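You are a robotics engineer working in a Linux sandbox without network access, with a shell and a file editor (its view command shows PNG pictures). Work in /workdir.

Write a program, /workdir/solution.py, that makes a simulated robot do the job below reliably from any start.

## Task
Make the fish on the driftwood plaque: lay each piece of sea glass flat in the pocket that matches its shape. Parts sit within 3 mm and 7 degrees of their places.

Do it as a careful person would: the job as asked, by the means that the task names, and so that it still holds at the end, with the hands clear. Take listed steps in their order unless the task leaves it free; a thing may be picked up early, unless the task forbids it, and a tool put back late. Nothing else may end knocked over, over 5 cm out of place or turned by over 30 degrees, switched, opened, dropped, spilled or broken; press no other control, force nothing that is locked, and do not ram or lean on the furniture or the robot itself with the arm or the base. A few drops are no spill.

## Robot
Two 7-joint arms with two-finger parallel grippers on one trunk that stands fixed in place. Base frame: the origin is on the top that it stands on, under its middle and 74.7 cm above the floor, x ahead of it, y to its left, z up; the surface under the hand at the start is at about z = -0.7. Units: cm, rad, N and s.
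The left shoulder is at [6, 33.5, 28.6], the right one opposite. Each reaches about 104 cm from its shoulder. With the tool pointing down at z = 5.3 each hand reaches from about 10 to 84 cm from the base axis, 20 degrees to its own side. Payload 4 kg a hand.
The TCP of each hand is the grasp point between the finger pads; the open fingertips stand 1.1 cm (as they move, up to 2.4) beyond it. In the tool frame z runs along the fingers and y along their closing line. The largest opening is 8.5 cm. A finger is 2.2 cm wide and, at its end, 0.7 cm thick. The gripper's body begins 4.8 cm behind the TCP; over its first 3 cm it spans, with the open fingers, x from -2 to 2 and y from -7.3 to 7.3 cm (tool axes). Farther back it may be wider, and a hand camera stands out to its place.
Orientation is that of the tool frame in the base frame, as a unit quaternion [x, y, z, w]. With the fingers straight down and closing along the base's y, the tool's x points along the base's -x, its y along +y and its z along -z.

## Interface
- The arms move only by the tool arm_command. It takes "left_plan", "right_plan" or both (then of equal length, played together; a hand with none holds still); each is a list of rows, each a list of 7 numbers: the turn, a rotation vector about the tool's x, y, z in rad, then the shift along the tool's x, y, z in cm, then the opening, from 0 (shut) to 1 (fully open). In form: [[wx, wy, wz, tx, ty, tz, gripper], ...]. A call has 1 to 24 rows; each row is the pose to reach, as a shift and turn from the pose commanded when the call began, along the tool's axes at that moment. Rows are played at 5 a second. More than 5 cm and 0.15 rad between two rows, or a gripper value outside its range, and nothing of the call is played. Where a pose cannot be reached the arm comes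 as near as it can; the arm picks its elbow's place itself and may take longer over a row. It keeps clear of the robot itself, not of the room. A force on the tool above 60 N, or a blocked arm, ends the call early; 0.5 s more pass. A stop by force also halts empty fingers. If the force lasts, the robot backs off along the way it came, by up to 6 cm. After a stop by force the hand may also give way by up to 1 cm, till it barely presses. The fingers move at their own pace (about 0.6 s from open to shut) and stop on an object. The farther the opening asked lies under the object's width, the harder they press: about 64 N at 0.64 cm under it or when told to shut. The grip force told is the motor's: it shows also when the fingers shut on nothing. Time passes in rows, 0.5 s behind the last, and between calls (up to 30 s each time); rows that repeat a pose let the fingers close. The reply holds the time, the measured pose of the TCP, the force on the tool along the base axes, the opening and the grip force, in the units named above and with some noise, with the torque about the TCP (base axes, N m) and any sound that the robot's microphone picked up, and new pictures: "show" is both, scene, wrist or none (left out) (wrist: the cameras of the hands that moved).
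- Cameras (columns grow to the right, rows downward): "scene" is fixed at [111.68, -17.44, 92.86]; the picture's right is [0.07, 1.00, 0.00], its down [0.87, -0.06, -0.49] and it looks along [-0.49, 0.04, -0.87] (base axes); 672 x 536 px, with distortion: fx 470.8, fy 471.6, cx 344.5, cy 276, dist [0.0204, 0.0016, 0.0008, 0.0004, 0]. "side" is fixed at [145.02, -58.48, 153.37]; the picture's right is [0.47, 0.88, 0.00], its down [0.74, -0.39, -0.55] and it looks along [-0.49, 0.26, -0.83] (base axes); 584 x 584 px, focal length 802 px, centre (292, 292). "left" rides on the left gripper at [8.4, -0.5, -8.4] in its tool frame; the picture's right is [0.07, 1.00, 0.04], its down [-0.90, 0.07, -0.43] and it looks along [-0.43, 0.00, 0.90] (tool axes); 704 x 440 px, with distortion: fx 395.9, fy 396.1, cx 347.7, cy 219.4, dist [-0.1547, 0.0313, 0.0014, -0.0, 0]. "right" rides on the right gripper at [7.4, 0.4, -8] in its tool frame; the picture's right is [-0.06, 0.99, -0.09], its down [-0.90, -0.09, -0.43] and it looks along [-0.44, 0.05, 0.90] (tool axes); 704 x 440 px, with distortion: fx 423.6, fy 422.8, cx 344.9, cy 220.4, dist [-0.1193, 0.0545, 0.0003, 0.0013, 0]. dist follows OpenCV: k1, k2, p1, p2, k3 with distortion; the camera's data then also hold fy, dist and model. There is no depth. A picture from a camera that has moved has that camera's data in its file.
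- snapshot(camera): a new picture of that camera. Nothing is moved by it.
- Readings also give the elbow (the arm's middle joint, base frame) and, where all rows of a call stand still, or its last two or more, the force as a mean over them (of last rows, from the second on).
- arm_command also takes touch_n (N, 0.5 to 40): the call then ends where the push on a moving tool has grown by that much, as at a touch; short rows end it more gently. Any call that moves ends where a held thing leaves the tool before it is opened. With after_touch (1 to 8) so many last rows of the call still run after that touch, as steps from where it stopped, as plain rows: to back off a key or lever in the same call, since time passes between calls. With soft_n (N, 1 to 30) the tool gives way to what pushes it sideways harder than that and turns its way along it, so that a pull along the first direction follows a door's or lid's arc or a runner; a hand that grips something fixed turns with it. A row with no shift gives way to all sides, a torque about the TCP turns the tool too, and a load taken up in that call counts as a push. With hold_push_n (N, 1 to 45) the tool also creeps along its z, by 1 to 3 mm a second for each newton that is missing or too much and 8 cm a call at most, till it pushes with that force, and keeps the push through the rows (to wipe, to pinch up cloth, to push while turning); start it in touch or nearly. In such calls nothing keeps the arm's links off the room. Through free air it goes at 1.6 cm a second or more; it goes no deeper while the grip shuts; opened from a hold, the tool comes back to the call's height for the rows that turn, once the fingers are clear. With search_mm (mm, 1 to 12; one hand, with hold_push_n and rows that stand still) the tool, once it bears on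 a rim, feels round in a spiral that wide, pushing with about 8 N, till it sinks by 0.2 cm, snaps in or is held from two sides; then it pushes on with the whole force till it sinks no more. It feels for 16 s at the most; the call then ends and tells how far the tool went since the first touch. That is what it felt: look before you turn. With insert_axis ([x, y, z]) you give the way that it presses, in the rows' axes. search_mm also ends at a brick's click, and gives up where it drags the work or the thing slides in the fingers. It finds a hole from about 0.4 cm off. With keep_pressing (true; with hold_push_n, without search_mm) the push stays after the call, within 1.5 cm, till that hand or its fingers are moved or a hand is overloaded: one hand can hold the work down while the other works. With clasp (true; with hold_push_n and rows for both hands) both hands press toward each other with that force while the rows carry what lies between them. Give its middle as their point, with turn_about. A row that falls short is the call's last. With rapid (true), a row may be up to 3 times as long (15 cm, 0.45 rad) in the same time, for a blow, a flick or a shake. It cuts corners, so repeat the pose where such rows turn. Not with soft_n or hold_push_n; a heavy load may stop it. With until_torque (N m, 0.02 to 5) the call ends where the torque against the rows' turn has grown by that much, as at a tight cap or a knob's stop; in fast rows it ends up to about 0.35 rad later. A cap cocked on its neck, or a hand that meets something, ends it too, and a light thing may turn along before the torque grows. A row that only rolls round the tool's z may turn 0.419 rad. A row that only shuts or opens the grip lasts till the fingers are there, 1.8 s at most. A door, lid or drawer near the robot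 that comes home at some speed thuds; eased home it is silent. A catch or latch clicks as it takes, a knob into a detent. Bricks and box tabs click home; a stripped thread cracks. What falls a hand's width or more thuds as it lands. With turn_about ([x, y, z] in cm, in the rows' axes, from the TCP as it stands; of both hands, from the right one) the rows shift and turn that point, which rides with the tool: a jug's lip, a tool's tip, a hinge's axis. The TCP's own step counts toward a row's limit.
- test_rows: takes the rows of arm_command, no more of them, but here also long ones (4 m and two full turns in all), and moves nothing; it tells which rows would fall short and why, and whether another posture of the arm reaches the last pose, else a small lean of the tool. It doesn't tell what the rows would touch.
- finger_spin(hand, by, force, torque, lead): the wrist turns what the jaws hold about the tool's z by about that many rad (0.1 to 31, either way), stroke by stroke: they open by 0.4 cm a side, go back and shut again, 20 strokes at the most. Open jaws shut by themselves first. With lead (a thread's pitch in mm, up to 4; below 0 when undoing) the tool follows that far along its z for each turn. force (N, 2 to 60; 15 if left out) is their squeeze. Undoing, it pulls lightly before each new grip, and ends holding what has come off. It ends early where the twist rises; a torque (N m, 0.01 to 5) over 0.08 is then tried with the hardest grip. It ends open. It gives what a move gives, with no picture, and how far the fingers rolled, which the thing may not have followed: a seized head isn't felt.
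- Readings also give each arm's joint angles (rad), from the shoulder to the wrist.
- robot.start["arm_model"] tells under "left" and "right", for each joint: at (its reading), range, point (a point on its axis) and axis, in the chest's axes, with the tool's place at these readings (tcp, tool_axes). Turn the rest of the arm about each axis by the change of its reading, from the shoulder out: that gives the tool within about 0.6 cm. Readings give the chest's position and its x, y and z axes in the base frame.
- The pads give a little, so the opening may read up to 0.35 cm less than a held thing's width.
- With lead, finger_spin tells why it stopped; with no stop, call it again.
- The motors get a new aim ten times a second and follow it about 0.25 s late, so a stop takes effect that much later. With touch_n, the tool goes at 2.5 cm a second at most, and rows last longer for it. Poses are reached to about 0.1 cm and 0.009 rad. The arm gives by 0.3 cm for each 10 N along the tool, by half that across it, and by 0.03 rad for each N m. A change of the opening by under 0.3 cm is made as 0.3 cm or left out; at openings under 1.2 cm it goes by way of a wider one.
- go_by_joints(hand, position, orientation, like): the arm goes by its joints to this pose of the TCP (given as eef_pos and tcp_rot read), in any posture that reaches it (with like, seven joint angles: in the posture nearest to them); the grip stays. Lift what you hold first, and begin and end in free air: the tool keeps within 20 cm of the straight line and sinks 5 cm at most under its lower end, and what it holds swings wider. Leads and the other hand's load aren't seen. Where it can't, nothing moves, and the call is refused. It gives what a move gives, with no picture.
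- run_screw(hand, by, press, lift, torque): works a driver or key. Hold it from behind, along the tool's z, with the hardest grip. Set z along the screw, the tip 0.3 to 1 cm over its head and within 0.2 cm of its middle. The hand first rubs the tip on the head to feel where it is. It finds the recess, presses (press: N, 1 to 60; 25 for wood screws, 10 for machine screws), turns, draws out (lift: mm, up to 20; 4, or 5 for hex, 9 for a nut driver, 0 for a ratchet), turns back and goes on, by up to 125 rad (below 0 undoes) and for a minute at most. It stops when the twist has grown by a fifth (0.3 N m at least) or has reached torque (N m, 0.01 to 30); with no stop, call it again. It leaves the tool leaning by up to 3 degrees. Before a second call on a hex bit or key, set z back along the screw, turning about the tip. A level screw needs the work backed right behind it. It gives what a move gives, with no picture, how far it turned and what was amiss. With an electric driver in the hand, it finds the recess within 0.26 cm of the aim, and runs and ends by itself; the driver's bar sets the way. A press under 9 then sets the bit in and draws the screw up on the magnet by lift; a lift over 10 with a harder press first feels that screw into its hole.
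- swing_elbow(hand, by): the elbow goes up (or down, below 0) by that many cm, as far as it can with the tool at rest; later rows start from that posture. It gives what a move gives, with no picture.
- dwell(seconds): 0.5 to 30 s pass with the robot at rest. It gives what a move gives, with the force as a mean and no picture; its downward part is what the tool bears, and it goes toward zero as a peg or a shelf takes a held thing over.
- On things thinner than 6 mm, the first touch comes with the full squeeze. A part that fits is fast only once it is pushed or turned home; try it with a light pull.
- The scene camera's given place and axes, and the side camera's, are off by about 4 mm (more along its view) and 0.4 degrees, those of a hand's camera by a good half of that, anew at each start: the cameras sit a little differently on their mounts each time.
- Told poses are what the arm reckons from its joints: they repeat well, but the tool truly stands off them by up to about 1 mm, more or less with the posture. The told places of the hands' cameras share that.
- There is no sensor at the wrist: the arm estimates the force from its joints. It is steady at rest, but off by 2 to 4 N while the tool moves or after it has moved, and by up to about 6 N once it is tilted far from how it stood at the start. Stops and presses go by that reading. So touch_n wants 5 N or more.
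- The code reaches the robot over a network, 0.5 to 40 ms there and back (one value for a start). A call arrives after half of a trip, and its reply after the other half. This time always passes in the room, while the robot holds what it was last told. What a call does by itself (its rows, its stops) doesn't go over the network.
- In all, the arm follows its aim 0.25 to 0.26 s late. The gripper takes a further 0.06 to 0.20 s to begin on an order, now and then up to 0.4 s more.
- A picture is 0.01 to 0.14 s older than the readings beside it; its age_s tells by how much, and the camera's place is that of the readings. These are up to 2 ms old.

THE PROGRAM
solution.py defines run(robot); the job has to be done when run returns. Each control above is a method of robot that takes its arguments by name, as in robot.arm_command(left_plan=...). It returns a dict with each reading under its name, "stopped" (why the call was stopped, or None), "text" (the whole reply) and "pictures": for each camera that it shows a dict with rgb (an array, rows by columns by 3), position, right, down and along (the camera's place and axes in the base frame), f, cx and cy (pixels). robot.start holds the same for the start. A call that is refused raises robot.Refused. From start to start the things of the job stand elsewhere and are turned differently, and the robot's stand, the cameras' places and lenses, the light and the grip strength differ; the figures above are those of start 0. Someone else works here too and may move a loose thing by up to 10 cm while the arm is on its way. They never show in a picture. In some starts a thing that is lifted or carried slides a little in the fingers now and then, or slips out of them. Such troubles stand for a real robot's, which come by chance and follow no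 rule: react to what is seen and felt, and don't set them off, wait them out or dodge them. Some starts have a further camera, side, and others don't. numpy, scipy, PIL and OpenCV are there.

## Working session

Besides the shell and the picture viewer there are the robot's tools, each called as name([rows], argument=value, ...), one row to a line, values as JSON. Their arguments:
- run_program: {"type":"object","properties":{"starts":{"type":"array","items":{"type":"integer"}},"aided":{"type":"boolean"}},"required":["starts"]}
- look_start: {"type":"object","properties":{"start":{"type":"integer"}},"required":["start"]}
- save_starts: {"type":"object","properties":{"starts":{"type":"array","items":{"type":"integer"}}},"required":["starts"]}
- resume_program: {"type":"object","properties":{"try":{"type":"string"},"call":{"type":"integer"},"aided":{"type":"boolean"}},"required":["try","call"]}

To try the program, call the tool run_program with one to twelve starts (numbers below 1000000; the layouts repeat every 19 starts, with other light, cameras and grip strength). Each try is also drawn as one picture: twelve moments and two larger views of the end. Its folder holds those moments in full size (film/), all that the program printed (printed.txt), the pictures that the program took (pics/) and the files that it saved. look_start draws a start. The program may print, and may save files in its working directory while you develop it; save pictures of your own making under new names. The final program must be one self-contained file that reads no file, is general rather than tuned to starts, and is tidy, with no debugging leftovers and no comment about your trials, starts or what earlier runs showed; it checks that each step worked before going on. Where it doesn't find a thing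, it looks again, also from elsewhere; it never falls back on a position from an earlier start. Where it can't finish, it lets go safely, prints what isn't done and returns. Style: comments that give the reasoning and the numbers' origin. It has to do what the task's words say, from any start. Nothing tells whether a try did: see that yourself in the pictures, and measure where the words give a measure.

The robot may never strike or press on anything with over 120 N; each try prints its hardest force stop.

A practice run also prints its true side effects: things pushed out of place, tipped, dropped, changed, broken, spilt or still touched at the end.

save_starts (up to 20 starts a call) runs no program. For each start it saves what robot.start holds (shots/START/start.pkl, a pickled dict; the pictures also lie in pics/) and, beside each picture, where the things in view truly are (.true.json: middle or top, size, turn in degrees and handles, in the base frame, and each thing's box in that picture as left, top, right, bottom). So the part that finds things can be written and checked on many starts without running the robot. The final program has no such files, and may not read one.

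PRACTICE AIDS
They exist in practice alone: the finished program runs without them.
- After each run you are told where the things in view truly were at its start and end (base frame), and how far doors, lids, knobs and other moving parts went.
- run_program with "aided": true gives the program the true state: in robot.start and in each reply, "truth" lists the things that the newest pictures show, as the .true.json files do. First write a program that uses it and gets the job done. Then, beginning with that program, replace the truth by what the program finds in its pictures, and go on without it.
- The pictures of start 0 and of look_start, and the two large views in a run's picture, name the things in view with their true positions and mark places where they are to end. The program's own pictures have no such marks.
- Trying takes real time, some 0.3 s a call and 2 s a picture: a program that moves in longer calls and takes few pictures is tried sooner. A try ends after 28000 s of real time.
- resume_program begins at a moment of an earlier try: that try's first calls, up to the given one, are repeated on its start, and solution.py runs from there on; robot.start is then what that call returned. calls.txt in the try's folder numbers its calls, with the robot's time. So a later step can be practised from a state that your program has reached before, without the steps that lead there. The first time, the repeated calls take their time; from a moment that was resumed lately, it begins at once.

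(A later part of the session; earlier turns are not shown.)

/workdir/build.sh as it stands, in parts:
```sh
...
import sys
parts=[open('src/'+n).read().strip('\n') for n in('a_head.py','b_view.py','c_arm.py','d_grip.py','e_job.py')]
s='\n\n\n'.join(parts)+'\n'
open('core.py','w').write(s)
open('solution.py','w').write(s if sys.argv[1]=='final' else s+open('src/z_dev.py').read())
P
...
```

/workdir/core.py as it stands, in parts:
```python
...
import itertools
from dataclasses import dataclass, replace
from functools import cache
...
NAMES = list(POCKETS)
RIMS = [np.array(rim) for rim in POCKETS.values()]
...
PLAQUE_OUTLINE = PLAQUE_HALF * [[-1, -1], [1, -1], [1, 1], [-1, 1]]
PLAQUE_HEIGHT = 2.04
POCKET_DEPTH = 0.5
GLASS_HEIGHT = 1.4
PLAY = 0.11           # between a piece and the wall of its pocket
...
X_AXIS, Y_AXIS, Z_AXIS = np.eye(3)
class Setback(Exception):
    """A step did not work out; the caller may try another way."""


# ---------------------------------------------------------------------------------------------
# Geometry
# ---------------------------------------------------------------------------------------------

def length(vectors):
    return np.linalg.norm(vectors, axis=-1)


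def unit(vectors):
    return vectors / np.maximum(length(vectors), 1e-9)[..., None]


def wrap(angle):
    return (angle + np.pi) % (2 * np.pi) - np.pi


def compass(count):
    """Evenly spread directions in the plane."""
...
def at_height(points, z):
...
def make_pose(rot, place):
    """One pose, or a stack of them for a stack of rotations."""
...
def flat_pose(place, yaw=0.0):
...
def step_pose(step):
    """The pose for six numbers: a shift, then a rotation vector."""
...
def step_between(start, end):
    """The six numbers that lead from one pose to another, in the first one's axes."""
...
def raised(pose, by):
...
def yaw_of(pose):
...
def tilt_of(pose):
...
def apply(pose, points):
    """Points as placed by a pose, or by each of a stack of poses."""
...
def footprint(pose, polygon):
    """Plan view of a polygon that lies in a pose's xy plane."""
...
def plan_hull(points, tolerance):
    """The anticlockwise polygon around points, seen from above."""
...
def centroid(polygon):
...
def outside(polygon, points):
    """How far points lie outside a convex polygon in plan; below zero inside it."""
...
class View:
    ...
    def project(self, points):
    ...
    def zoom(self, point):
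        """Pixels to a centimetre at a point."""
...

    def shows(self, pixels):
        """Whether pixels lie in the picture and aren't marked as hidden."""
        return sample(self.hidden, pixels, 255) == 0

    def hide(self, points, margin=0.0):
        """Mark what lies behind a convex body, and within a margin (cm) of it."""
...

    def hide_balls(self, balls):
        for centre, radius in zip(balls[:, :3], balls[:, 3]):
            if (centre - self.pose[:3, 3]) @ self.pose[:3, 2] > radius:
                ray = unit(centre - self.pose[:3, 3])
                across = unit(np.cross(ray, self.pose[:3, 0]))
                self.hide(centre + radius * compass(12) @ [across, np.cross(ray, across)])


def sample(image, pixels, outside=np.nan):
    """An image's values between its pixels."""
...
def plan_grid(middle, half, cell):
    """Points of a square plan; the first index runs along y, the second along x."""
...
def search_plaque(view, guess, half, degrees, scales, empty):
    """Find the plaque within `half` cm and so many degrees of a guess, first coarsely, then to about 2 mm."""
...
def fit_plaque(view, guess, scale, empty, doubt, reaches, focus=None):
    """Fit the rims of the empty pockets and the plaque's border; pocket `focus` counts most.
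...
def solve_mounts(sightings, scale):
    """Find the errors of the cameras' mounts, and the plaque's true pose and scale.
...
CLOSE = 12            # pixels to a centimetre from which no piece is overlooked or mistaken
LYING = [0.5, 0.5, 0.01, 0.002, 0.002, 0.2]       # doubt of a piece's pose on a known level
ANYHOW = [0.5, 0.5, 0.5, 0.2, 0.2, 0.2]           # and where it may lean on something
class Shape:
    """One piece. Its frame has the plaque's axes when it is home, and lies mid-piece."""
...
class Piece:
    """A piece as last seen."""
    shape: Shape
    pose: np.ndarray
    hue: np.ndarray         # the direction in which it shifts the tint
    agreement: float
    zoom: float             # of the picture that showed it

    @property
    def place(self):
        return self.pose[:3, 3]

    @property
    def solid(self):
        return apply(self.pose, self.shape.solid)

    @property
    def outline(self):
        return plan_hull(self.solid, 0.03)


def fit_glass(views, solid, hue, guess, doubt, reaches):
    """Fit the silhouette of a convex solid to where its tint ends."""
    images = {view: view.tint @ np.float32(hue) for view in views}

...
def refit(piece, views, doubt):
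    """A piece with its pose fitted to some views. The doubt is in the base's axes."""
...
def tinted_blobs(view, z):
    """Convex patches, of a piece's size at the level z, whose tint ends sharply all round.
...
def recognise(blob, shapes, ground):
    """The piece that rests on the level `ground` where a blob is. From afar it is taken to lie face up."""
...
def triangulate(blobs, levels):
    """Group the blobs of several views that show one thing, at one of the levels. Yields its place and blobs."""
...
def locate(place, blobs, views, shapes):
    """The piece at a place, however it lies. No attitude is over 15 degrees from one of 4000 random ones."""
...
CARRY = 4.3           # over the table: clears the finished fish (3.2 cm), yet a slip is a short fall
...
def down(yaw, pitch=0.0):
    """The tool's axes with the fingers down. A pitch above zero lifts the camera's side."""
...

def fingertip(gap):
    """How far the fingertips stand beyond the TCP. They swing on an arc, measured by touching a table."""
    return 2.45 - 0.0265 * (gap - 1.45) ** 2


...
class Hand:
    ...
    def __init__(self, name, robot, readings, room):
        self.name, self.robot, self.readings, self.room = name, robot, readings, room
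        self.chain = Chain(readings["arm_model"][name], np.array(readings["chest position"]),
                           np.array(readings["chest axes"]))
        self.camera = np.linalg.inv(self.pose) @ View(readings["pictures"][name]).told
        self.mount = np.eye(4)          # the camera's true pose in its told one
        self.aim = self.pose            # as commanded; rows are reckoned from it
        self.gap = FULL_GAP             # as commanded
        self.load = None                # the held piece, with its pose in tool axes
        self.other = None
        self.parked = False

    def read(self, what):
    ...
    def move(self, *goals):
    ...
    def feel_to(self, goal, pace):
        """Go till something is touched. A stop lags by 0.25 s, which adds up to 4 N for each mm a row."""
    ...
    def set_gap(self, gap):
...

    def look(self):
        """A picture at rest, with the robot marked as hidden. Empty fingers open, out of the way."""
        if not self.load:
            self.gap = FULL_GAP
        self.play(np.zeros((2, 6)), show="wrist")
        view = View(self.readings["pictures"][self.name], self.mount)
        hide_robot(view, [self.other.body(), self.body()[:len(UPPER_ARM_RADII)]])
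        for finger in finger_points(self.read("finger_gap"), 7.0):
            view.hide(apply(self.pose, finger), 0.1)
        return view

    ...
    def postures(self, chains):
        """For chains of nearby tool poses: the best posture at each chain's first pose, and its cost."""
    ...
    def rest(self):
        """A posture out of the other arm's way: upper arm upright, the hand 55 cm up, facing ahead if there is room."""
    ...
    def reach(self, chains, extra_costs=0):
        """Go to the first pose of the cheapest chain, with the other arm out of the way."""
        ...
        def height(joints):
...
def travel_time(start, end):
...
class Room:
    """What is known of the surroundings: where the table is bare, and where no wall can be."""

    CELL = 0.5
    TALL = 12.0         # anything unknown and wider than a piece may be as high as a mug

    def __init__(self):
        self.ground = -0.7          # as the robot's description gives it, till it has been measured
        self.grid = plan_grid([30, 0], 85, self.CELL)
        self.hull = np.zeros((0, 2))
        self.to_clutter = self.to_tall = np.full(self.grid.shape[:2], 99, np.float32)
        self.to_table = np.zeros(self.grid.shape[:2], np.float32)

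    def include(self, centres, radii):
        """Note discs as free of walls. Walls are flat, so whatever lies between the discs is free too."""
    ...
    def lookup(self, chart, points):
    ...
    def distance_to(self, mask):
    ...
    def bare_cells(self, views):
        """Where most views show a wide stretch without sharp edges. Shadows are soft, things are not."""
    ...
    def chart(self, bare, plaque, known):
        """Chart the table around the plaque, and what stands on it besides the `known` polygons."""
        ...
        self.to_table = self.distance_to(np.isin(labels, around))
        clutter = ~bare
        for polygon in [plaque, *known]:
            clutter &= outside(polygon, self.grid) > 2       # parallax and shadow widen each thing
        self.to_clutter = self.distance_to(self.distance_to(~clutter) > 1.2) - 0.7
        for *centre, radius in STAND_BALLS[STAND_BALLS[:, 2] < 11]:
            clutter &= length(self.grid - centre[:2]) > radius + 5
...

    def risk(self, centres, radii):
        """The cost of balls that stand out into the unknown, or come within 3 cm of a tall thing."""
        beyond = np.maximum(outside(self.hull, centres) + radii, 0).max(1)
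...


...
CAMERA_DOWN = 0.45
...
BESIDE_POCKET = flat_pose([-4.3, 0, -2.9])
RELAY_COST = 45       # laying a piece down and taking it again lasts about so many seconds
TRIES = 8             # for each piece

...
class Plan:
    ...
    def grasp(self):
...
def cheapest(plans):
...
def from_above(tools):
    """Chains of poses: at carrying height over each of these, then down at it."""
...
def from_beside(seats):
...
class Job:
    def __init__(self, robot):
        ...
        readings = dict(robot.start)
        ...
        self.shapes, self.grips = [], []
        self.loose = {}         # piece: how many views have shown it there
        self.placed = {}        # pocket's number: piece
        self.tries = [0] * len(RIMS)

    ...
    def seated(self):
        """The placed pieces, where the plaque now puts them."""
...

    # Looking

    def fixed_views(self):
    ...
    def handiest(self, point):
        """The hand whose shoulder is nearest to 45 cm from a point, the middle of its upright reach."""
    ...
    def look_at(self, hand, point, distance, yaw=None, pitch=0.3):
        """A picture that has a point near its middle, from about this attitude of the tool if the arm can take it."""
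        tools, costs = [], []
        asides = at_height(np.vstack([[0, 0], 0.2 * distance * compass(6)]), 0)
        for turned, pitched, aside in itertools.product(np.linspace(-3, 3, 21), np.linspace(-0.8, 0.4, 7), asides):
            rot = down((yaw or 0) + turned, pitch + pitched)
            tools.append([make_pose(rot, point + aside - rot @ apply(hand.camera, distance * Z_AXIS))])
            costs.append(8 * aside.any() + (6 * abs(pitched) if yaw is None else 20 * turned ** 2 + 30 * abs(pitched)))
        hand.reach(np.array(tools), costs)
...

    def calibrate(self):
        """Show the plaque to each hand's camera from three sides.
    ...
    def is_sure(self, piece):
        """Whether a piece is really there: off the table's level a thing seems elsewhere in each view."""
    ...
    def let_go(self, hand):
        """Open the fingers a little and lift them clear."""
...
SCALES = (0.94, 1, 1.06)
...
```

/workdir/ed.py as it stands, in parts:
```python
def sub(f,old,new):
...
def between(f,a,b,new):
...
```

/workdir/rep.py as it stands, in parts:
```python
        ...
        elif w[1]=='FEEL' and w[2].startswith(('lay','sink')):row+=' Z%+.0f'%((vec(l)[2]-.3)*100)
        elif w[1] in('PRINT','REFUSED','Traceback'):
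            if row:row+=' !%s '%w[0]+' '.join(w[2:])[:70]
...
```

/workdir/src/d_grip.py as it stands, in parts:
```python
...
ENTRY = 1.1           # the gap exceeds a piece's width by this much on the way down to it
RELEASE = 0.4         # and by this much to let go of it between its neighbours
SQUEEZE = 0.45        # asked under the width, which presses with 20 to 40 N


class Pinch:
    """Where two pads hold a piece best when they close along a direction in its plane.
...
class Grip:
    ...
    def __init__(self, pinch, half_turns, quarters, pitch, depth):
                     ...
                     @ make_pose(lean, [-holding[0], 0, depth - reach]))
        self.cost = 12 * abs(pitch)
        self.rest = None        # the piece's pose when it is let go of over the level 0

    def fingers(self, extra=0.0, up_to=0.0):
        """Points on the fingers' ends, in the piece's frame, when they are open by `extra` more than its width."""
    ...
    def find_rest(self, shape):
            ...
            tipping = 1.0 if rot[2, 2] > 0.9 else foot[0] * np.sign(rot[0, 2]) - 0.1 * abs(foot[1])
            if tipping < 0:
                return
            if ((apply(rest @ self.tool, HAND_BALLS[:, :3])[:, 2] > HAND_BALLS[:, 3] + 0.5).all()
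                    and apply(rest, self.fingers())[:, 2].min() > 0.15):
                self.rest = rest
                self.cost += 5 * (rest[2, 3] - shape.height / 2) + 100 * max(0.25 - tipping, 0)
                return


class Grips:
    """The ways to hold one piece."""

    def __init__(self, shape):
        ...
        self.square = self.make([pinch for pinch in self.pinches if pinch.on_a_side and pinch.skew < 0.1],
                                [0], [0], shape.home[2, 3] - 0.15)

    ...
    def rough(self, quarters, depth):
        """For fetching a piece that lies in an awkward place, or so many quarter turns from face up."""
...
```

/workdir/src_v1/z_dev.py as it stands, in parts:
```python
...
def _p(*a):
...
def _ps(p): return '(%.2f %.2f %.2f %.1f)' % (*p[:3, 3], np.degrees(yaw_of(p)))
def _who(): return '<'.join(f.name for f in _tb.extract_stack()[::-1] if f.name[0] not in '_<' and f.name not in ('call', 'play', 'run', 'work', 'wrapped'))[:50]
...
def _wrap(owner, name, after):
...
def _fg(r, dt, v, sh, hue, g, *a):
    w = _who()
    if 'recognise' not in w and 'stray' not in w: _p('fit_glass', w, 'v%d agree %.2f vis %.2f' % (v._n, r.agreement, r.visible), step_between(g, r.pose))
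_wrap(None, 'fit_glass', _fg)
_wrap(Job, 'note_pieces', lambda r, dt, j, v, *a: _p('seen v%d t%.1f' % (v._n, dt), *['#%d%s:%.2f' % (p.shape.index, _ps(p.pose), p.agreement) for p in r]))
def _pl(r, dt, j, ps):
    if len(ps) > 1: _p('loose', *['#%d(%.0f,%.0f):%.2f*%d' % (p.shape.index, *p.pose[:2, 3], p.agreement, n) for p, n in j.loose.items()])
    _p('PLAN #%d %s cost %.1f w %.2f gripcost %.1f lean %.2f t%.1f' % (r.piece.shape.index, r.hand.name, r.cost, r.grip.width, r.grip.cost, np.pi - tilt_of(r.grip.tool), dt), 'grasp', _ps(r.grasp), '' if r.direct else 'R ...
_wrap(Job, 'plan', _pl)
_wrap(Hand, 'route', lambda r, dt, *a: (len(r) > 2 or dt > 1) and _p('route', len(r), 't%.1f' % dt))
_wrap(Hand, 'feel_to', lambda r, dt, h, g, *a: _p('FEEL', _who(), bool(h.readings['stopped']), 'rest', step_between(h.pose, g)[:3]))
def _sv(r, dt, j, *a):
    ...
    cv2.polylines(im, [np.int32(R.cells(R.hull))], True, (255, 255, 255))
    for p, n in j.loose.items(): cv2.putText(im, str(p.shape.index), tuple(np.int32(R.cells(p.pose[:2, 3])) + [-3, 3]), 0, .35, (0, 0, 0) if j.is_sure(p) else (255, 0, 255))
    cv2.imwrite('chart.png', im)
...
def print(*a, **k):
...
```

```bash
cd /workdir && python3 - <<'E'
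from ed import *
# grips
sub('d_grip.py','''        self.cost = 12 * abs(pitch)
        self.rest = None        # the piece's pose when it is let go of over the level 0
''','''        self.cost = 12 * abs(pitch) + 30 * (DEPTHS[0] - depth) * (abs(pitch) + (depth < 0))
        self.rest = None        # the piece's pose when it is let go of over the level 0
''')
sub('d_grip.py','''                self.cost += 5 * (rest[2, 3] - shape.height / 2) + 100 * max(0.25 - tipping, 0)
                return
''','''                self.cost += 5 * (rest[2, 3] - shape.height / 2) + 100 * max(0.25 - tipping, 0)
                return
        if self.tool[2, 2] > 0.7:       # it stays face down, but gets to where it can be turned over
            self.rest = shape.rests[-1]
            self.cost += 2 * RELAY_COST
''')
sub('d_grip.py','''            if tipping < 0:
                return
''','''            if tipping < 0:
                break
''')
sub('d_grip.py','''which presses with 20 to 40 N
''','''which presses with 20 to 40 N
DEPTHS = (0.45, 0.05, -0.3)       # of the fingers past a piece's middle: on a flat top, in a pocket, among others
RELAY_COST = 45       # costs are seconds; laying a piece down and taking it again lasts about so long
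''')
sub('d_grip.py','shape.home[2, 3] - 0.15)','DEPTHS[1])')
# views
sub('b_view.py','    def hide_balls(','''    def without(self, solids, margin):
        """A copy in which these bodies are marked as hidden."""
        view = copy(self)
        view.hidden = self.hidden.copy()
        for solid in solids:
            view.hide(solid, margin)
        return view

    def hide_balls(''')
sub('b_view.py','    def shows(','''    def overlooks(self, point):
        """Whether the line of sight to a point falls by over 25 degrees; flatter ones misjudge places."""
        return unit(self.pose[:3, 3] - point)[2] > 0.42

    def tint_at(self, points):
        return np.median(sample(self.tint, self.project(points)), 0)

    def shows(''')
sub('a_head.py','from dataclasses','from copy import copy\nfrom dataclasses')
# arm
sub('c_arm.py','def fingertip(','''def backed(tool, by):
    """A tool's pose lifted along its pads: straight up, unless the closing line slopes."""
    return flat_pose(by * unit(Z_AXIS - tool[2, 1] * tool[:3, 1])) @ tool


def fingertip(''')
sub('c_arm.py','''        self.other = None
''','''        self.grip = None                # on that piece
        self.white = None               # the tint that the pockets' floors have in this camera
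        self.other = None
''')
sub('c_arm.py','''    TALL = 12.0  ''','''    LOW = 3.5           # the finished fish is lower than this
    TALL = 12.0  ''')
sub('c_arm.py','self.to_clutter = self.to_tall =','self.to_clutter = self.to_low = self.to_tall =')
sub('c_arm.py','''        clutter = ~bare
        for polygon in [plaque, *known]:
            clutter &= outside(polygon, self.grid) > 2       # parallax and shadow widen each thing
        self.to_clutter = self.distance_to(self.distance_to(~clutter) > 1.2) - 0.7
''','''        to_known = np.min([outside(polygon, self.grid) for polygon in [plaque, *known]], 0)
        clutter = ~bare & (to_known > 2)        # parallax and shadow widen each thing
        self.to_clutter = self.distance_to(self.distance_to(~clutter) > 1.2) - 0.7
        self.to_low = np.minimum(self.to_clutter, to_known)
''')
between('c_arm.py','''        """The cost of balls that stand out''',None,'''        """The cost of balls that stand out into the unknown, or come near things. The fingers' balls may."""
        beyond = np.maximum(outside(self.hull, centres) + radii, 0).max(1)
        heights = centres[..., 2] - self.ground
        tall = radii - np.maximum(self.lookup(self.to_tall, centres) - 3, heights - self.TALL)
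        low = radii - np.hypot(np.maximum(self.lookup(self.to_low, centres) - 1, 0), np.maximum(heights - self.LOW, 0))
        return 0.3 * beyond + 0.1 * beyond ** 2 + 5 * tall.max(1).clip(0) + 40 * low[:, :-2].max(1).clip(0)
''')
E
python3 - <<'E'
import re
s=open('/workdir/src/e_job.py').read()
head=s[:s.index('    def calibrate(self):')]
head=head.replace('RELAY_COST = 45       # laying a piece down and taking it again lasts about so many seconds\n','''SCALES = (0.94, 1, 1.06)      # sizes vary by some percent; the search refines the best of these
PLAQUE_SCORE = 0.2    # the plaque matches its pattern by about 0.35, other things by under 0.18
''')
head=head.replace('''        self.loose = {}         # piece: how many views have shown it there
''','''        self.loose = {}         # piece that rests on the table: how many views have shown it there
        self.strays = []        # pieces that have come to lie on or against something
''')
head=head.replace('''    # Looking
''','''    def forget(self, piece):
        self.loose.pop(piece, None)
        self.strays = [stray for stray in self.strays if stray is not piece]

    # Looking
''')
head=head.replace('''        """A picture that has a point near its middle, from about this attitude of the tool if the arm can take it."""
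        tools, costs = [], []
''','''        """A picture that has a point near its middle, from about this attitude of the tool if the arm can take it.

        At the yaw 0 the camera is on the shoulder's side; from there the wrist can turn on by 5 rad.
        """
        tools, costs = [], []
        heading = np.arctan2(*(point - hand.chain.shoulder)[1::-1])
''').replace('down((yaw or 0) + turned','down(heading + (yaw or 0) + turned')
body='''    def find_plaque(self):
        """Find the plaque roughly: by the fixed cameras, else with the arms drawn back and by the hands' too."""
        ahead = flat_pose([35, 0, self.room.ground + PLAQUE_HEIGHT])        # the middle of both hands' reach
        views = self.fixed_views() + [hand.look() for hand in self.hands if hand.parked]
        score, self.plaque, self.scale = max((search_plaque(view, ahead, 45, 180, SCALES, self.empty) for view in views),
                                             key=lambda match: match[0])
        if score < PLAQUE_SCORE:
            raise Setback("the plaque is not in sight")
        self.room.include(at_height(self.border, 0), 10)

    def calibrate(self, turned):
        """Show the plaque to each hand's camera from three sides.

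        Turning the hand tells a camera's sideways error, pitching it the error along the tool, and
        changing the distance tells the plaque's scale from its height. Returns the views.
        """
        views, sightings = [], []
        for hand in sorted(self.hands, key=lambda hand: length(hand.pose[:2, 3] - self.plaque[:2, 3])):
            for yaw, pitch, distance in ((0.2, CAMERA_DOWN, 34), (1.6, 0, 22), (2.9, 0.3, 24)):
                view = self.look_at(hand, self.plaque[:3, 3], distance, yaw + turned, pitch)
                _, guess, seeming = search_plaque(view, self.plaque, 12, 30, SCALES, self.empty)
                # A plaque of another scale looks the same from a distance in proportion.
                guess[:3, 3] += (guess[:3, 3] - view.pose[:3, 3]) * (self.scale / seeming - 1)
                fit = fit_plaque(view, guess, self.scale, self.empty, [1, 1, 1, 0.03, 0.03, 0.05], [0.6, 0.4, 0.2, 0.1])
                views.append((hand, view))
                if fit.agreement > 0.6:
                    sightings.append((self.hands.index(hand), view.told, np.linalg.inv(view.pose) @ fit.pose))
                    floors = at_height([centroid(rim) for rim in RIMS[1:5]], -POCKET_DEPTH) * self.scale
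                    hand.white = view.tint_at(apply(fit.pose, floors))
            hand.park()
            views.append((hand, hand.look()))
        if len(sightings) < 5:
            raise Setback("the hands' cameras don't show the plaque clearly")
        mounts, self.plaque, self.scale, misfits = solve_mounts(sightings, self.scale)
        if misfits.max() > 0.2:
            raise Setback("the views of the plaque disagree")
        for hand, mount in zip(self.hands, mounts):
            hand.mount = mount
        for hand, view in views:
            view.pose = view.told @ hand.mount
        self.room.ground = self.plaque[2, 3] - PLAQUE_HEIGHT * self.scale
        return [view for _, view in views]

    def survey(self, attempt):
        """Find the plaque, calibrate on it, and chart the table and the pieces. Each attempt looks from new sides."""
        if attempt:
            self.park()
        self.find_plaque()
        views = self.calibrate(0.5 * attempt) + self.fixed_views()
        self.shapes = [Shape(index, self.scale) for index in range(len(RIMS))]
        self.grips = [Grips(shape) for shape in self.shapes]
        self.bare = self.room.bare_cells(views)
        for view in sorted(views, key=lambda view: view.zoom(self.plaque[:3, 3])):
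            self.note_pieces(view)

    def note_pieces(self, view):
        """Bring the list of loose pieces up to date with a view, and return those that it shows."""
        shapes = [self.shapes[index] for index in self.empty]
        level = self.room.ground + GLASS_HEIGHT * self.scale / 2
        seen = [recognise(blob, shapes, self.room.ground) for blob in tinted_blobs(view, level)
                if shapes and 0 < outside(self.border, blob.place(level)) < 70 and view.overlooks(blob.place(level))]
        # Close up, the right shape agrees by 0.85 or more as a rule, and a wrong one by about 0.6.
        seen = [piece for piece in seen if piece.agreement > (0.7 if piece.zoom > CLOSE else 0.5)]

        def worth(piece):
            return piece.zoom * piece.agreement ** 4 * (piece.shape in shapes)

        for old in list(self.loose):
            in_view = view.overlooks(old.place) and view.shows(view.project(apply(old.pose, old.shape.solid * 1.4))).all()
            if in_view and all(length(piece.place - old.place) > 2.5 for piece in seen):
                self.loose[old] -= 1
                if self.loose[old] < 0 or view.zoom(old.place) > CLOSE:
                    del self.loose[old]
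        for piece in sorted(seen, key=worth):
            same = [old for old in self.loose if length(piece.place - old.place) < 2.5]
            best = piece if piece.zoom > CLOSE else max([piece] + same, key=worth)
            self.loose[best] = min(1 + sum([self.loose.pop(old) for old in same]), 3)
        self.room.chart(self.bare, self.border, [piece.outline for piece in self.sure()])
        return [piece for piece in seen if piece in self.loose]

    def sure(self):
        """The loose pieces that are really there: off the table's level a thing seems elsewhere in each view."""
        return [piece for piece, count in self.loose.items() if piece.agreement > 0.6 and (count > 1 or piece.zoom > CLOSE)]

    def wanted(self):
        """The pieces to choose the next one from. Strays come first, as they may cover a pocket."""
        def still_open(pieces):
            return [piece for piece in pieces if piece.shape.index in self.empty and self.tries[piece.shape.index] < TRIES]

        return still_open(self.strays) or still_open(
            piece for piece in self.sure() if self.room.lookup(self.room.to_table, piece.place) < 8)

    def search(self):
        """Look for missing pieces: from afar, closely at doubtful things, on the plaque, then all over the table."""
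        self.park()
        for view in self.fixed_views() + [hand.look() for hand in self.hands]:
            self.note_pieces(view)
        doubtful = [piece.place for piece in sorted(self.loose, key=lambda piece: -piece.agreement)]
        on_plaque = apply(self.plaque, at_height(PLAQUE_OUTLINE * 0.6, 0))
        around = at_height(self.plaque[:2, 3] + np.vstack([25 * compass(6), 50 * compass(10)]), self.room.ground)
        for point in [*doubtful, *on_plaque, *around]:
            if self.wanted() or not self.empty:
                return
            with reporting():
                if outside(self.border, point) < 0:
                    self.inspect(self.handiest(point), point)
                elif self.room.lookup(self.room.to_table, point) < 5:
                    self.note_pieces(self.look_at(self.handiest(point), point, 28))

    def see_plaque(self, view, focus=None):
        """Follow the plaque in a hand's picture. Returns its pose there, or None if it is too far from where it was."""
        for lost in (False, True):
            guess = search_plaque(view, self.plaque, 3, 10, [self.scale], self.empty)[1] if lost else self.plaque
            fish = [apply(guess @ piece.shape.home, piece.shape.solid) for piece in self.placed.values()]
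            fit = fit_plaque(view.without(fish, 0.15), guess, self.scale, self.empty,
                             [0.3, 0.3, 0.05, 0.002, 0.002, 0.02], [0.6, 0.4] * lost + [0.3, 0.15, 0.08], focus)
            if fit.agreement > 0.6:
                self.plaque = flat_pose([*fit.pose[:2, 3], self.plaque[2, 3]], yaw_of(fit.pose))
                return fit.pose
        score, pose, _ = max((search_plaque(fixed, self.plaque, 15, 45, [self.scale], self.empty)
                              for fixed in self.fixed_views()), key=lambda match: match[0])
        moved = length(footprint(pose, PLAQUE_OUTLINE * self.scale) - self.border).max()
        if score > PLAQUE_SCORE / 2 and moved > 1.5:        # half may be hidden, and these cameras err by 1 cm
            self.plaque = pose
        return None

    def lies_home(self, hand, views, piece):
        """Whether pictures show a piece within the task's 3 mm and 7 degrees of its place."""
        home = replace(piece, pose=self.plaque @ piece.shape.home)
        seen = refit(home, views, LYING if len(views) == 1 else ANYHOW)
        off = step_between(home.pose, seen.pose)
        return (seen.agreement > 0.4 and any(hand.sees_glass(view, home.place, piece.hue) for view in views)
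                and length(off[:3]) < 0.3 and length(off[3:]) < np.radians(7) and seen.top < home.top + POCKET_DEPTH / 2)

    def inspect(self, hand, point):
        """Look at a place from three sides, and make out the pieces around it however they lie."""
        views = [self.look_at(hand, point, 23, yaw, 0.0) for yaw in (0.8, 2.9, 5.0)]
        for view in views:
            if outside(self.border, point) > 0 or self.see_plaque(view) is not None:
                break
        for piece in self.seated():
            if length(piece.place - point) < 1.5 and not self.lies_home(hand, views, piece):
                del self.placed[piece.shape.index]
        flat = [piece for view in views for piece in self.note_pieces(view) if piece.agreement > 0.85]
        self.strays = [piece for piece in self.strays if length(piece.place - point) > 7]
        level = self.plaque[2, 3]
        blobs = [blob for view in views for blob in tinted_blobs(view, level)
                 if hand.sees_glass(view, blob.place(level), blob.hue)
                 and not any(blob.off(piece.place) < 1.2 and blob.hue @ piece.hue > 0.7 for piece in self.seated() + flat)]
        for place, group in triangulate(blobs, level + np.arange(-1.5, 2.6, 0.25)):
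            if not self.empty:
                break
            piece = locate(place, group, views, [self.shapes[index] for index in self.empty])
            if self.lies_home(hand, views, piece):
                self.placed[piece.shape.index] = piece
            elif piece.agreement > 0.5:
                for old in [*self.loose, *self.strays]:
                    if length(old.place - piece.place) < 2:
                        self.forget(old)
                self.strays.append(piece)

    def look_after(self, hand, point):
        """See what has become of the piece that was last at a point."""
        if not any(piece.agreement > 0.85 and length(piece.place[:2] - point[:2]) < 4
                   for piece in self.note_pieces(hand.look())):
            self.inspect(self.handiest(point), at_height(point[:2], self.plaque[2, 3]))

    def check_fish(self):
        """Look at each half of the fish from above, and more closely at any piece that seems out of place."""
        for side in (-1, 1):
            for _ in range(2):
                point = apply(self.plaque, side * 7 * X_AXIS)
                hand = self.handiest(point)
                view = self.look_at(hand, point, 26, pitch=CAMERA_DOWN)
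                if self.see_plaque(view) is not None:
                    break
            for piece in self.seated():
                if piece.shape.home[0, 3] * side > 0 and not self.lies_home(hand, [view], piece):
                    self.inspect(hand, piece.place)

    # Planning

    def finger_room(self, piece, grips, extra, up_to):
        """The least room (cm) that the fingers' last `up_to` cm have at each grip, when open by `extra`."""
        points = apply(piece.pose, np.array([grip.fingers(extra, up_to) for grip in grips]))
        blocks = [(other.outline, other.top) for other in self.sure() + self.strays + self.seated()
                  if other is not piece and length(other.place - piece.place) < 12] + [(self.border, self.plaque[2, 3])]
        room = np.where(points[..., 2] > self.room.ground + 0.1, self.room.lookup(self.room.to_clutter, points).clip(0.3), -9)
        for polygon, top in blocks:
            room = np.where(points[..., 2] > top + 0.1, room, np.minimum(room, outside(polygon, points)))
        return room.min(1)

    def take_costs(self, hand, piece, grips):
        """Postures and costs for taking a piece with each of some grips."""
        tools = piece.pose @ [grip.tool for grip in grips]
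        joints, cost = hand.postures(from_above(tools))
        cost += [grip.cost + grip.pinch.cost for grip in grips] + 100 * tools[:, 2, 1] ** 2
        cost += 100 * np.maximum(0.5 - self.finger_room(piece, grips, ENTRY, 1.6), 0)
        return joints, cost + 5 * (not hand.other.parked) + travel_time(hand.joints, joints)

    def seat_costs(self, hand, piece):
        """Postures and costs for laying a piece in its pocket with each square grip."""
        grips, home = self.grips[piece.shape.index].square, replace(piece, pose=self.plaque @ piece.shape.home)
        joints, cost = hand.postures(from_beside(home.pose @ [grip.tool for grip in grips]))
        return joints, np.where(self.finger_room(home, grips, RELEASE, 0.8) > 0.25, cost, np.inf)

    def plan_direct(self, hand, piece):
        """The cheapest way to take a piece straight to its pocket."""
        grips = self.grips[piece.shape.index].square
        there, take_cost = self.take_costs(hand, piece, grips)
        home, seat_cost = self.seat_costs(hand, piece)
        cost = take_cost + seat_cost + travel_time(there, home)
        face_up = piece in self.loose and piece.pose[2, 2] > 0.9
        return Plan(cost.min() if face_up else np.inf, hand, piece, grips[cost.argmin()], True)

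    def plan_relay(self, hand, piece):
        """The cheapest way to take a piece from where it lies, to be laid on a free spot."""
        grips = [grip for depth in (DEPTHS[:1] if piece in self.loose else DEPTHS)
                 for grip in self.grips[piece.shape.index].rough(round(1 - piece.pose[2, 2]), depth)]
        cost = self.take_costs(hand, piece, grips)[1]
        return Plan(RELAY_COST + cost.min(), hand, piece, grips[cost.argmin()], False)

    def plan(self, pieces):
        plan = cheapest(self.plan_direct(hand, piece) for hand in self.hands for piece in pieces)
        if plan.cost > RELAY_COST:
            plan = cheapest([plan] + [self.plan_relay(hand, piece) for hand in self.hands for piece in pieces])
        if not np.isfinite(plan.cost):
            self.tries[plan.piece.shape.index] += 2
            self.forget(plan.piece)
            raise Setback(f"no hand can take the {plan.piece.shape.name} where it seems to lie")
        return plan

    def onward_costs(self, piece, poses):
        """What it would cost to go on with a piece from each of some poses: to seat it, or to turn it over."""
        grips, afterwards = self.grips[piece.shape.index].square, [self.seat_costs(hand, piece)[1] for hand in self.hands]
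        if poses[0, 2, 2] < 0:
            grips = [grip for grip in self.grips[piece.shape.index].rough(2, DEPTHS[0]) if grip.rest[2, 2] > 0]
            afterwards = [np.array([grip.cost + grip.pinch.cost for grip in grips]) / 4] * 2
        tools = poses[:, None] @ [grip.tool for grip in grips]
        return np.min([hand.postures(from_above(tools))[1].reshape(tools.shape[:2]) + cost
                       for hand, cost in zip(self.hands, afterwards)], (0, 2)).clip(0, RELAY_COST)

    def free_spot(self, hand):
        """The tool's pose for laying the held piece on bare table, from where it is easy to go on with."""
        points = self.room.grid[::8, ::8].reshape(-1, 2)
        room = np.min([self.room.lookup(self.room.to_clutter, points), outside(self.border, points)]
                      + [length(points - piece.place[:2]) - 3.5 for piece in [*self.loose, *self.strays]], 0)
        # 7 cm of room hold half a piece and an open finger, with 2 cm to spare.
        cost = (20 * np.maximum(7 - room, 0) + 20 * self.room.lookup(self.room.to_table, points)
                + 0.3 * length(points - self.plaque[:2, 3]) + 0.15 * length(points - hand.pose[:2, 3]))
        chosen = np.repeat(np.argsort(cost)[:30], 12)
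        spots = [flat_pose(at_height(points[at], self.room.ground), number * np.pi / 6)
                 for number, at in enumerate(chosen)] @ hand.grip.rest
        goals = spots @ np.linalg.inv(hand.load.pose)
        joints, laying = hand.postures(from_above(goals))
        if abs(hand.grip.rest[2, 2]) > 0.9:     # else it is left to tip over, and lands as it will
            laying += 2 * self.onward_costs(hand.load, spots)
        return goals[np.argmin(cost[chosen] + laying + travel_time(hand.joints, joints))]

    # Handling

    def approach(self, plan):
        """Hover over a piece and look again, till the grip planned from the last picture is right below."""
        for _ in range(4):
            hand, expected = plan.hand, plan.piece
            hand.reach(from_above(plan.grasp))
            if expected in self.strays:         # just seen from three sides, which one picture can't better
                return plan
            seen = self.note_pieces(hand.look())
            seen = [piece for piece in seen if piece.shape is expected.shape or length(piece.place - expected.place) < 3]
            if not seen:
                plan.grip.cost += 5
                self.forget(expected)
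                raise Setback(f"the {expected.shape.name} is not where it was seen")
            plan = self.plan([min(seen, key=lambda piece: length(piece.place - expected.place))])
            off = step_between(hand.pose, raised(plan.grasp, CARRY))
            if plan.hand is hand and length(off[:3]) < 2.5 and length(off[3:]) < 0.3:
                return plan
        raise Setback(f"the {plan.piece.shape.name} looks different in each picture")

    def take(self, plan):
        hand, piece, pinch = plan.hand, plan.piece, plan.grip.pinch
        pinch.cost += 6         # should the piece have to be taken again, another pinch comes first
        hand.gap = pinch.width + ENTRY
        hand.move(backed(plan.grasp, CARRY - 1), backed(plan.grasp, 2.0))
        hand.feel_to(plan.grasp, 0.3)
        if hand.pose[2, 3] > plan.grasp[2, 3] + 0.2:
            raise Setback(f"the fingers met something on the way down to the {piece.shape.name}")
        hand.set_gap(pinch.width - SQUEEZE)
        self.forget(piece)
        if not hand.squeezes or abs(hand.read("finger_gap") - pinch.width) > 0.4:
            raise Setback(f"the fingers didn't close on the {piece.shape.name} as planned")
        hand.load, hand.grip = replace(piece, pose=np.linalg.inv(hand.pose) @ piece.pose), plan.grip
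        hand.load.pose[1, 3] = np.linalg.inv(plan.grip.tool)[1, 3]      # the pads centre what they hold
        self.bare |= outside(piece.outline, self.room.grid) < 2
        hand.move(raised(hand.aim, CARRY))

    def measure_load(self, hand, view):
        """Fit the held piece to a picture. One picture can't tell a slide down from one along the pads,
        so a piece that is over 2 mm from where it was has to be gripped anew."""
        load = hand.load
        pads = make_pose(down(0), [0, 0, load.place[2]])
        solid = apply(np.linalg.inv(pads), load.solid)
        view.hidden[:] = 0      # the camera sits between the fingers' planes, so they never hide the piece
        fit = fit_glass([view], solid, load.hue, hand.pose @ pads, [0.3, 0.015, 0.01, 0.002, 0.004, 0.04], [0.4, 0.2, 0.1])
        shift = step_between(hand.pose @ pads, fit.pose)
        slide = np.hypot(length(shift[:3]), 2 * shift[5])       # of a corner 2 cm from the middle
        if fit.agreement < 0.5 or slide > 0.2:
            raise Setback(f"the {load.shape.name} has shifted in the fingers")
        # Two measurements of one place differ by about 0.6 mm and are averaged; more is a true slide.
        load.pose = pads @ step_pose(shift * np.interp(slide, [0.07, 0.2], [0.5, 0.9])) @ np.linalg.inv(pads) @ load.pose

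    def set_down(self, hand):
        """Lay the held piece on a free spot of the table, and look at it there."""
        goal = self.free_spot(hand)
        hand.reach(from_above(goal))
        hand.feel_to(raised(goal, -0.4), 0.25)
        hand.let_go()
        self.look_after(hand, hand.tips)

    def find_pocket(self, hand):
        """Hold the piece beside its pocket, and measure both in one picture. Returns the piece's home."""
        shape = hand.load.shape
        for _ in range(3):
            hand.reach(from_beside(self.plaque @ shape.home @ np.linalg.inv(hand.load.pose)))
            view = hand.look()
            plaque = self.see_plaque(view.without([apply(hand.pose, hand.load.solid)], 0.3), shape.index)
            if plaque is not None:
                self.measure_load(hand, view)
                return plaque @ shape.home
        raise Setback(f"the pocket of the {shape.name} can't be made out")

    def sink(self, hand, seat, tries):
        """Lower the tool till it is felt to stop. Returns whether the piece got down past the rim.

        On the rim it stops 4.5 mm short of its seat. Aslant in the fingers, it may meet the floor 2.5 mm short.
        """
        over_rim = POCKET_DEPTH * self.scale + 0.25
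        # Where the pocket may truly be; each landing on the rim rules out the places around it.
        shifts = at_height(plan_grid([0, 0], 0.4, 0.04).reshape(-1, 2), 0)
        belief = np.exp(-(length(shifts) / 0.15) ** 2)
        way_in = raised(seat, 2.4)
        for _ in range(tries):
            aim = flat_pose(shifts[belief.argmax()]) @ seat
            hand.move(way_in, raised(aim, over_rim))
            hand.feel_to(raised(aim, -0.3), 0.15)
            reached = hand.pose[:3, 3] - seat[:3, 3]
            if reached[2] < 0.27:
                return True
            belief *= 1 - np.exp(-(length(shifts[:, :2] - reached[:2]) / PLAY) ** 4)
            way_in = raised(hand.aim, max(over_rim - reached[2], 0.2))
        hand.move(raised(hand.aim, 2.0))
        return False

    def press(self, hand, top):
        """Press on a piece with the fingertips together. Returns how far it stands over the point `top`."""
        hand.gap = 0.3
        tool = make_pose(hand.aim[:3, :3], top + fingertip(hand.gap) * Z_AXIS)
        hand.move(raised(tool, 2.5), raised(tool, 0.9))
        hand.feel_to(raised(tool, -0.3), 0.15)
        rise = hand.pose[2, 3] - tool[2, 3]
        hand.move(raised(hand.aim, CARRY))
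        return rise

    def lay_in(self, hand):
        """Lay the held piece in its pocket, measuring again if it misses; then feel and see that it is home."""
        piece = hand.load
        self.measure_load(hand, hand.look())
        for tries in (2, 6):
            home = self.find_pocket(hand)
            if self.sink(hand, home @ np.linalg.inv(piece.pose), tries):
                break
        else:
            raise Setback(f"the {piece.shape.name} doesn't sink into its pocket")
        hand.let_go()
        # With one end on the rim, the part under the fingertips would stand 3.5 mm too high.
        if (self.press(hand, apply(home, piece.shape.height / 2 * Z_AXIS)) > 0.2
                or not self.lies_home(hand, [hand.look()], piece)):
            raise Setback(f"the {piece.shape.name} doesn't seem to lie in its pocket")
        self.placed[piece.shape.index] = piece

    def recover(self, _):
        """After a setback, get the working hand free and clear, and see how things lie under it."""
        for hand in self.hands:
            if hand.load and hand.squeezes:
                hand.move(raised(hand.aim, max(self.room.ground + CARRY - apply(hand.pose, hand.load.solid)[:, 2].min(), 0)))
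                return self.set_down(hand)
            if hand.load or hand.tips[2] < self.plaque[2, 3] + 2 * CARRY:
                hand.let_go()
                return self.look_after(hand, hand.tips)

    def move_a_piece(self):
        self.room.include([piece.place for piece in self.wanted()], 8)
        plan = self.plan(self.wanted())
        self.tries[plan.piece.shape.index] += 1
        plan = self.approach(plan)
        self.take(plan)
        if plan.direct:
            self.lay_in(plan.hand)
        else:
            self.set_down(plan.hand)

    def fill_pockets(self, _):
        """Move pieces till none is left that can be found and handled, then check the whole fish."""
        while any(self.tries[index] < TRIES for index in self.empty):
            try:
                if not self.wanted():
                    self.search()
                if not self.wanted():
                    break
                self.move_a_piece()
            except Setback as setback:
                print(setback)
                persist(self.recover)
        done = len(self.placed)
        self.check_fish()
        if len(self.placed) < done:
            raise Setback("a piece has left its pocket")

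    def park(self):
        for hand in sorted(self.hands, key=lambda hand: hand.parked):
            hand.park()

    def finish(self):
        """Lower whatever is still held onto what lies below it, draw the hands back, and tell what isn't done."""
        for hand in self.hands:
            with reporting():
                if hand.load and hand.squeezes:
                    hand.feel_to(raised(hand.aim, self.room.ground - hand.tips[2]), 0.25)
            with reporting():
                if hand.load:
                    hand.let_go()
                hand.park()
        if self.empty:
            print("Not done; not in its pocket:", ", ".join(NAMES[index] for index in self.empty))
        else:
            print("The fish is complete.")


def run(robot):
    job = Job(robot)
    with reporting():
        persist(job.survey)
        persist(job.fill_pockets)
    job.finish()
'''
open('/workdir/src/e_job.py','w').write(head+body)
from ed import *
sub('a_head.py','''    """A step did not work out; the caller may try another way."""
''','''    """A step did not work out; the caller may try another way."""


@contextmanager
def reporting():
    """Tell of a setback and go on."""
    try:
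        yield
    except Setback as setback:
        print(setback)


def persist(step):
    """Try a step up to four times; it is told which attempt this is."""
    for attempt in range(3):
        with reporting():
            return step(attempt)
    return step(3)
''')
sub('a_head.py','from copy','from contextlib import contextmanager\nfrom copy')
sub('b_view.py','''        return plan_hull(self.solid, 0.03)
''','''        return plan_hull(self.solid, 0.03)

    @property
    def top(self):
        return self.solid[:, 2].max()
''')
sub('c_arm.py','''    def look(self):''','''    def let_go(self):
        """Open the fingers a little and lift them clear."""
        self.load = None
        if self.pose[2, 3] > self.aim[2, 3] + 0.08:     # the arm is sprung, and would drive the fingers down
            self.move(raised(self.aim, self.pose[2, 3] - self.aim[2, 3]))
        self.set_gap(self.read("finger_gap") + RELEASE)
        self.move(backed(self.aim, 1.0), backed(self.aim, CARRY))

    def sees_glass(self, view, point, hue):
        """Whether a point is tinted: by 0.09 or more through any of the glass, by under 0.04 in an empty pocket."""
        return (view.tint_at(point + at_height(0.5 * compass(8), 0)) - self.white) @ hue > 0.05

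    def look(self):''')
sub('c_arm.py','''    @property
    def squeezes''','''    @property
    def tips(self):
        """The point between the fingertips."""
        return apply(self.pose, fingertip(self.gap) * Z_AXIS)

    @property
    def squeezes''')
sub('z_dev.py',"""    if 'recognise' not in w and 'stray' not in w: _p('fit_glass', w, 'v%d agree %.2f vis %.2f' % (v._n,""","""    if 'explain' not in w: _p('fit_glass', w, 'v%d agree %.2f vis %.2f' % (v[0]._n,""")
sub('z_dev.py','r.grip.width','r.grip.pinch.width')
sub('z_dev.py','np.pi - tilt_of(r.grip.tool)','r.grip.pitch')
sub('z_dev.py','j.is_sure(p)','p in j.sure()')
sub('z_dev.py',"'#%d%s:%.2f' % (p.shape.index, _ps(p.pose), p.agreement)","'#%d%s:%.2f%s' % (p.shape.index, _ps(p.pose), p.agreement, '' if p.pose[2, 2] > .9 else ' UP%.1f' % p.pose[2, 2])")
sub('z_dev.py',"_wrap(Hand, 'route'","""_wrap(None, 'locate', lambda p, dt, *a: _p('locate #%d' % p.shape.index, _ps(p.pose), 'tilt %.0f agree %.2f t%.1f' % (np.degrees(np.arccos(p.pose[2, 2])), p.agreement, dt)))
_wrap(Job, 'inspect', lambda r, dt, j, h, p: _p('INSPECTED', _who(), p, 'strays', [s.shape.index for s in j.strays], 'empty', j.empty))
_wrap(Hand, 'route'""")
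E
sed -i "s/elif w\[1\] in('PRINT'/elif w[1]=='FEEL' and w[2].startswith('press'):row+=' T%+.0f'%((vec(l)[2]-.3)*100)\n        elif w[1]=='fit_glass':row+=' c%s\/%.0f'%(w[5][1:],np.linalg.norm(vec(l)[:3])*100)\n        elif w[1] in('locate','INSPECTED','PRINT'/" rep.py
./build.sh; python3 -m pyflakes core.py 2>&1 | head
```

```text
python3.13: No module named pyflakes
```

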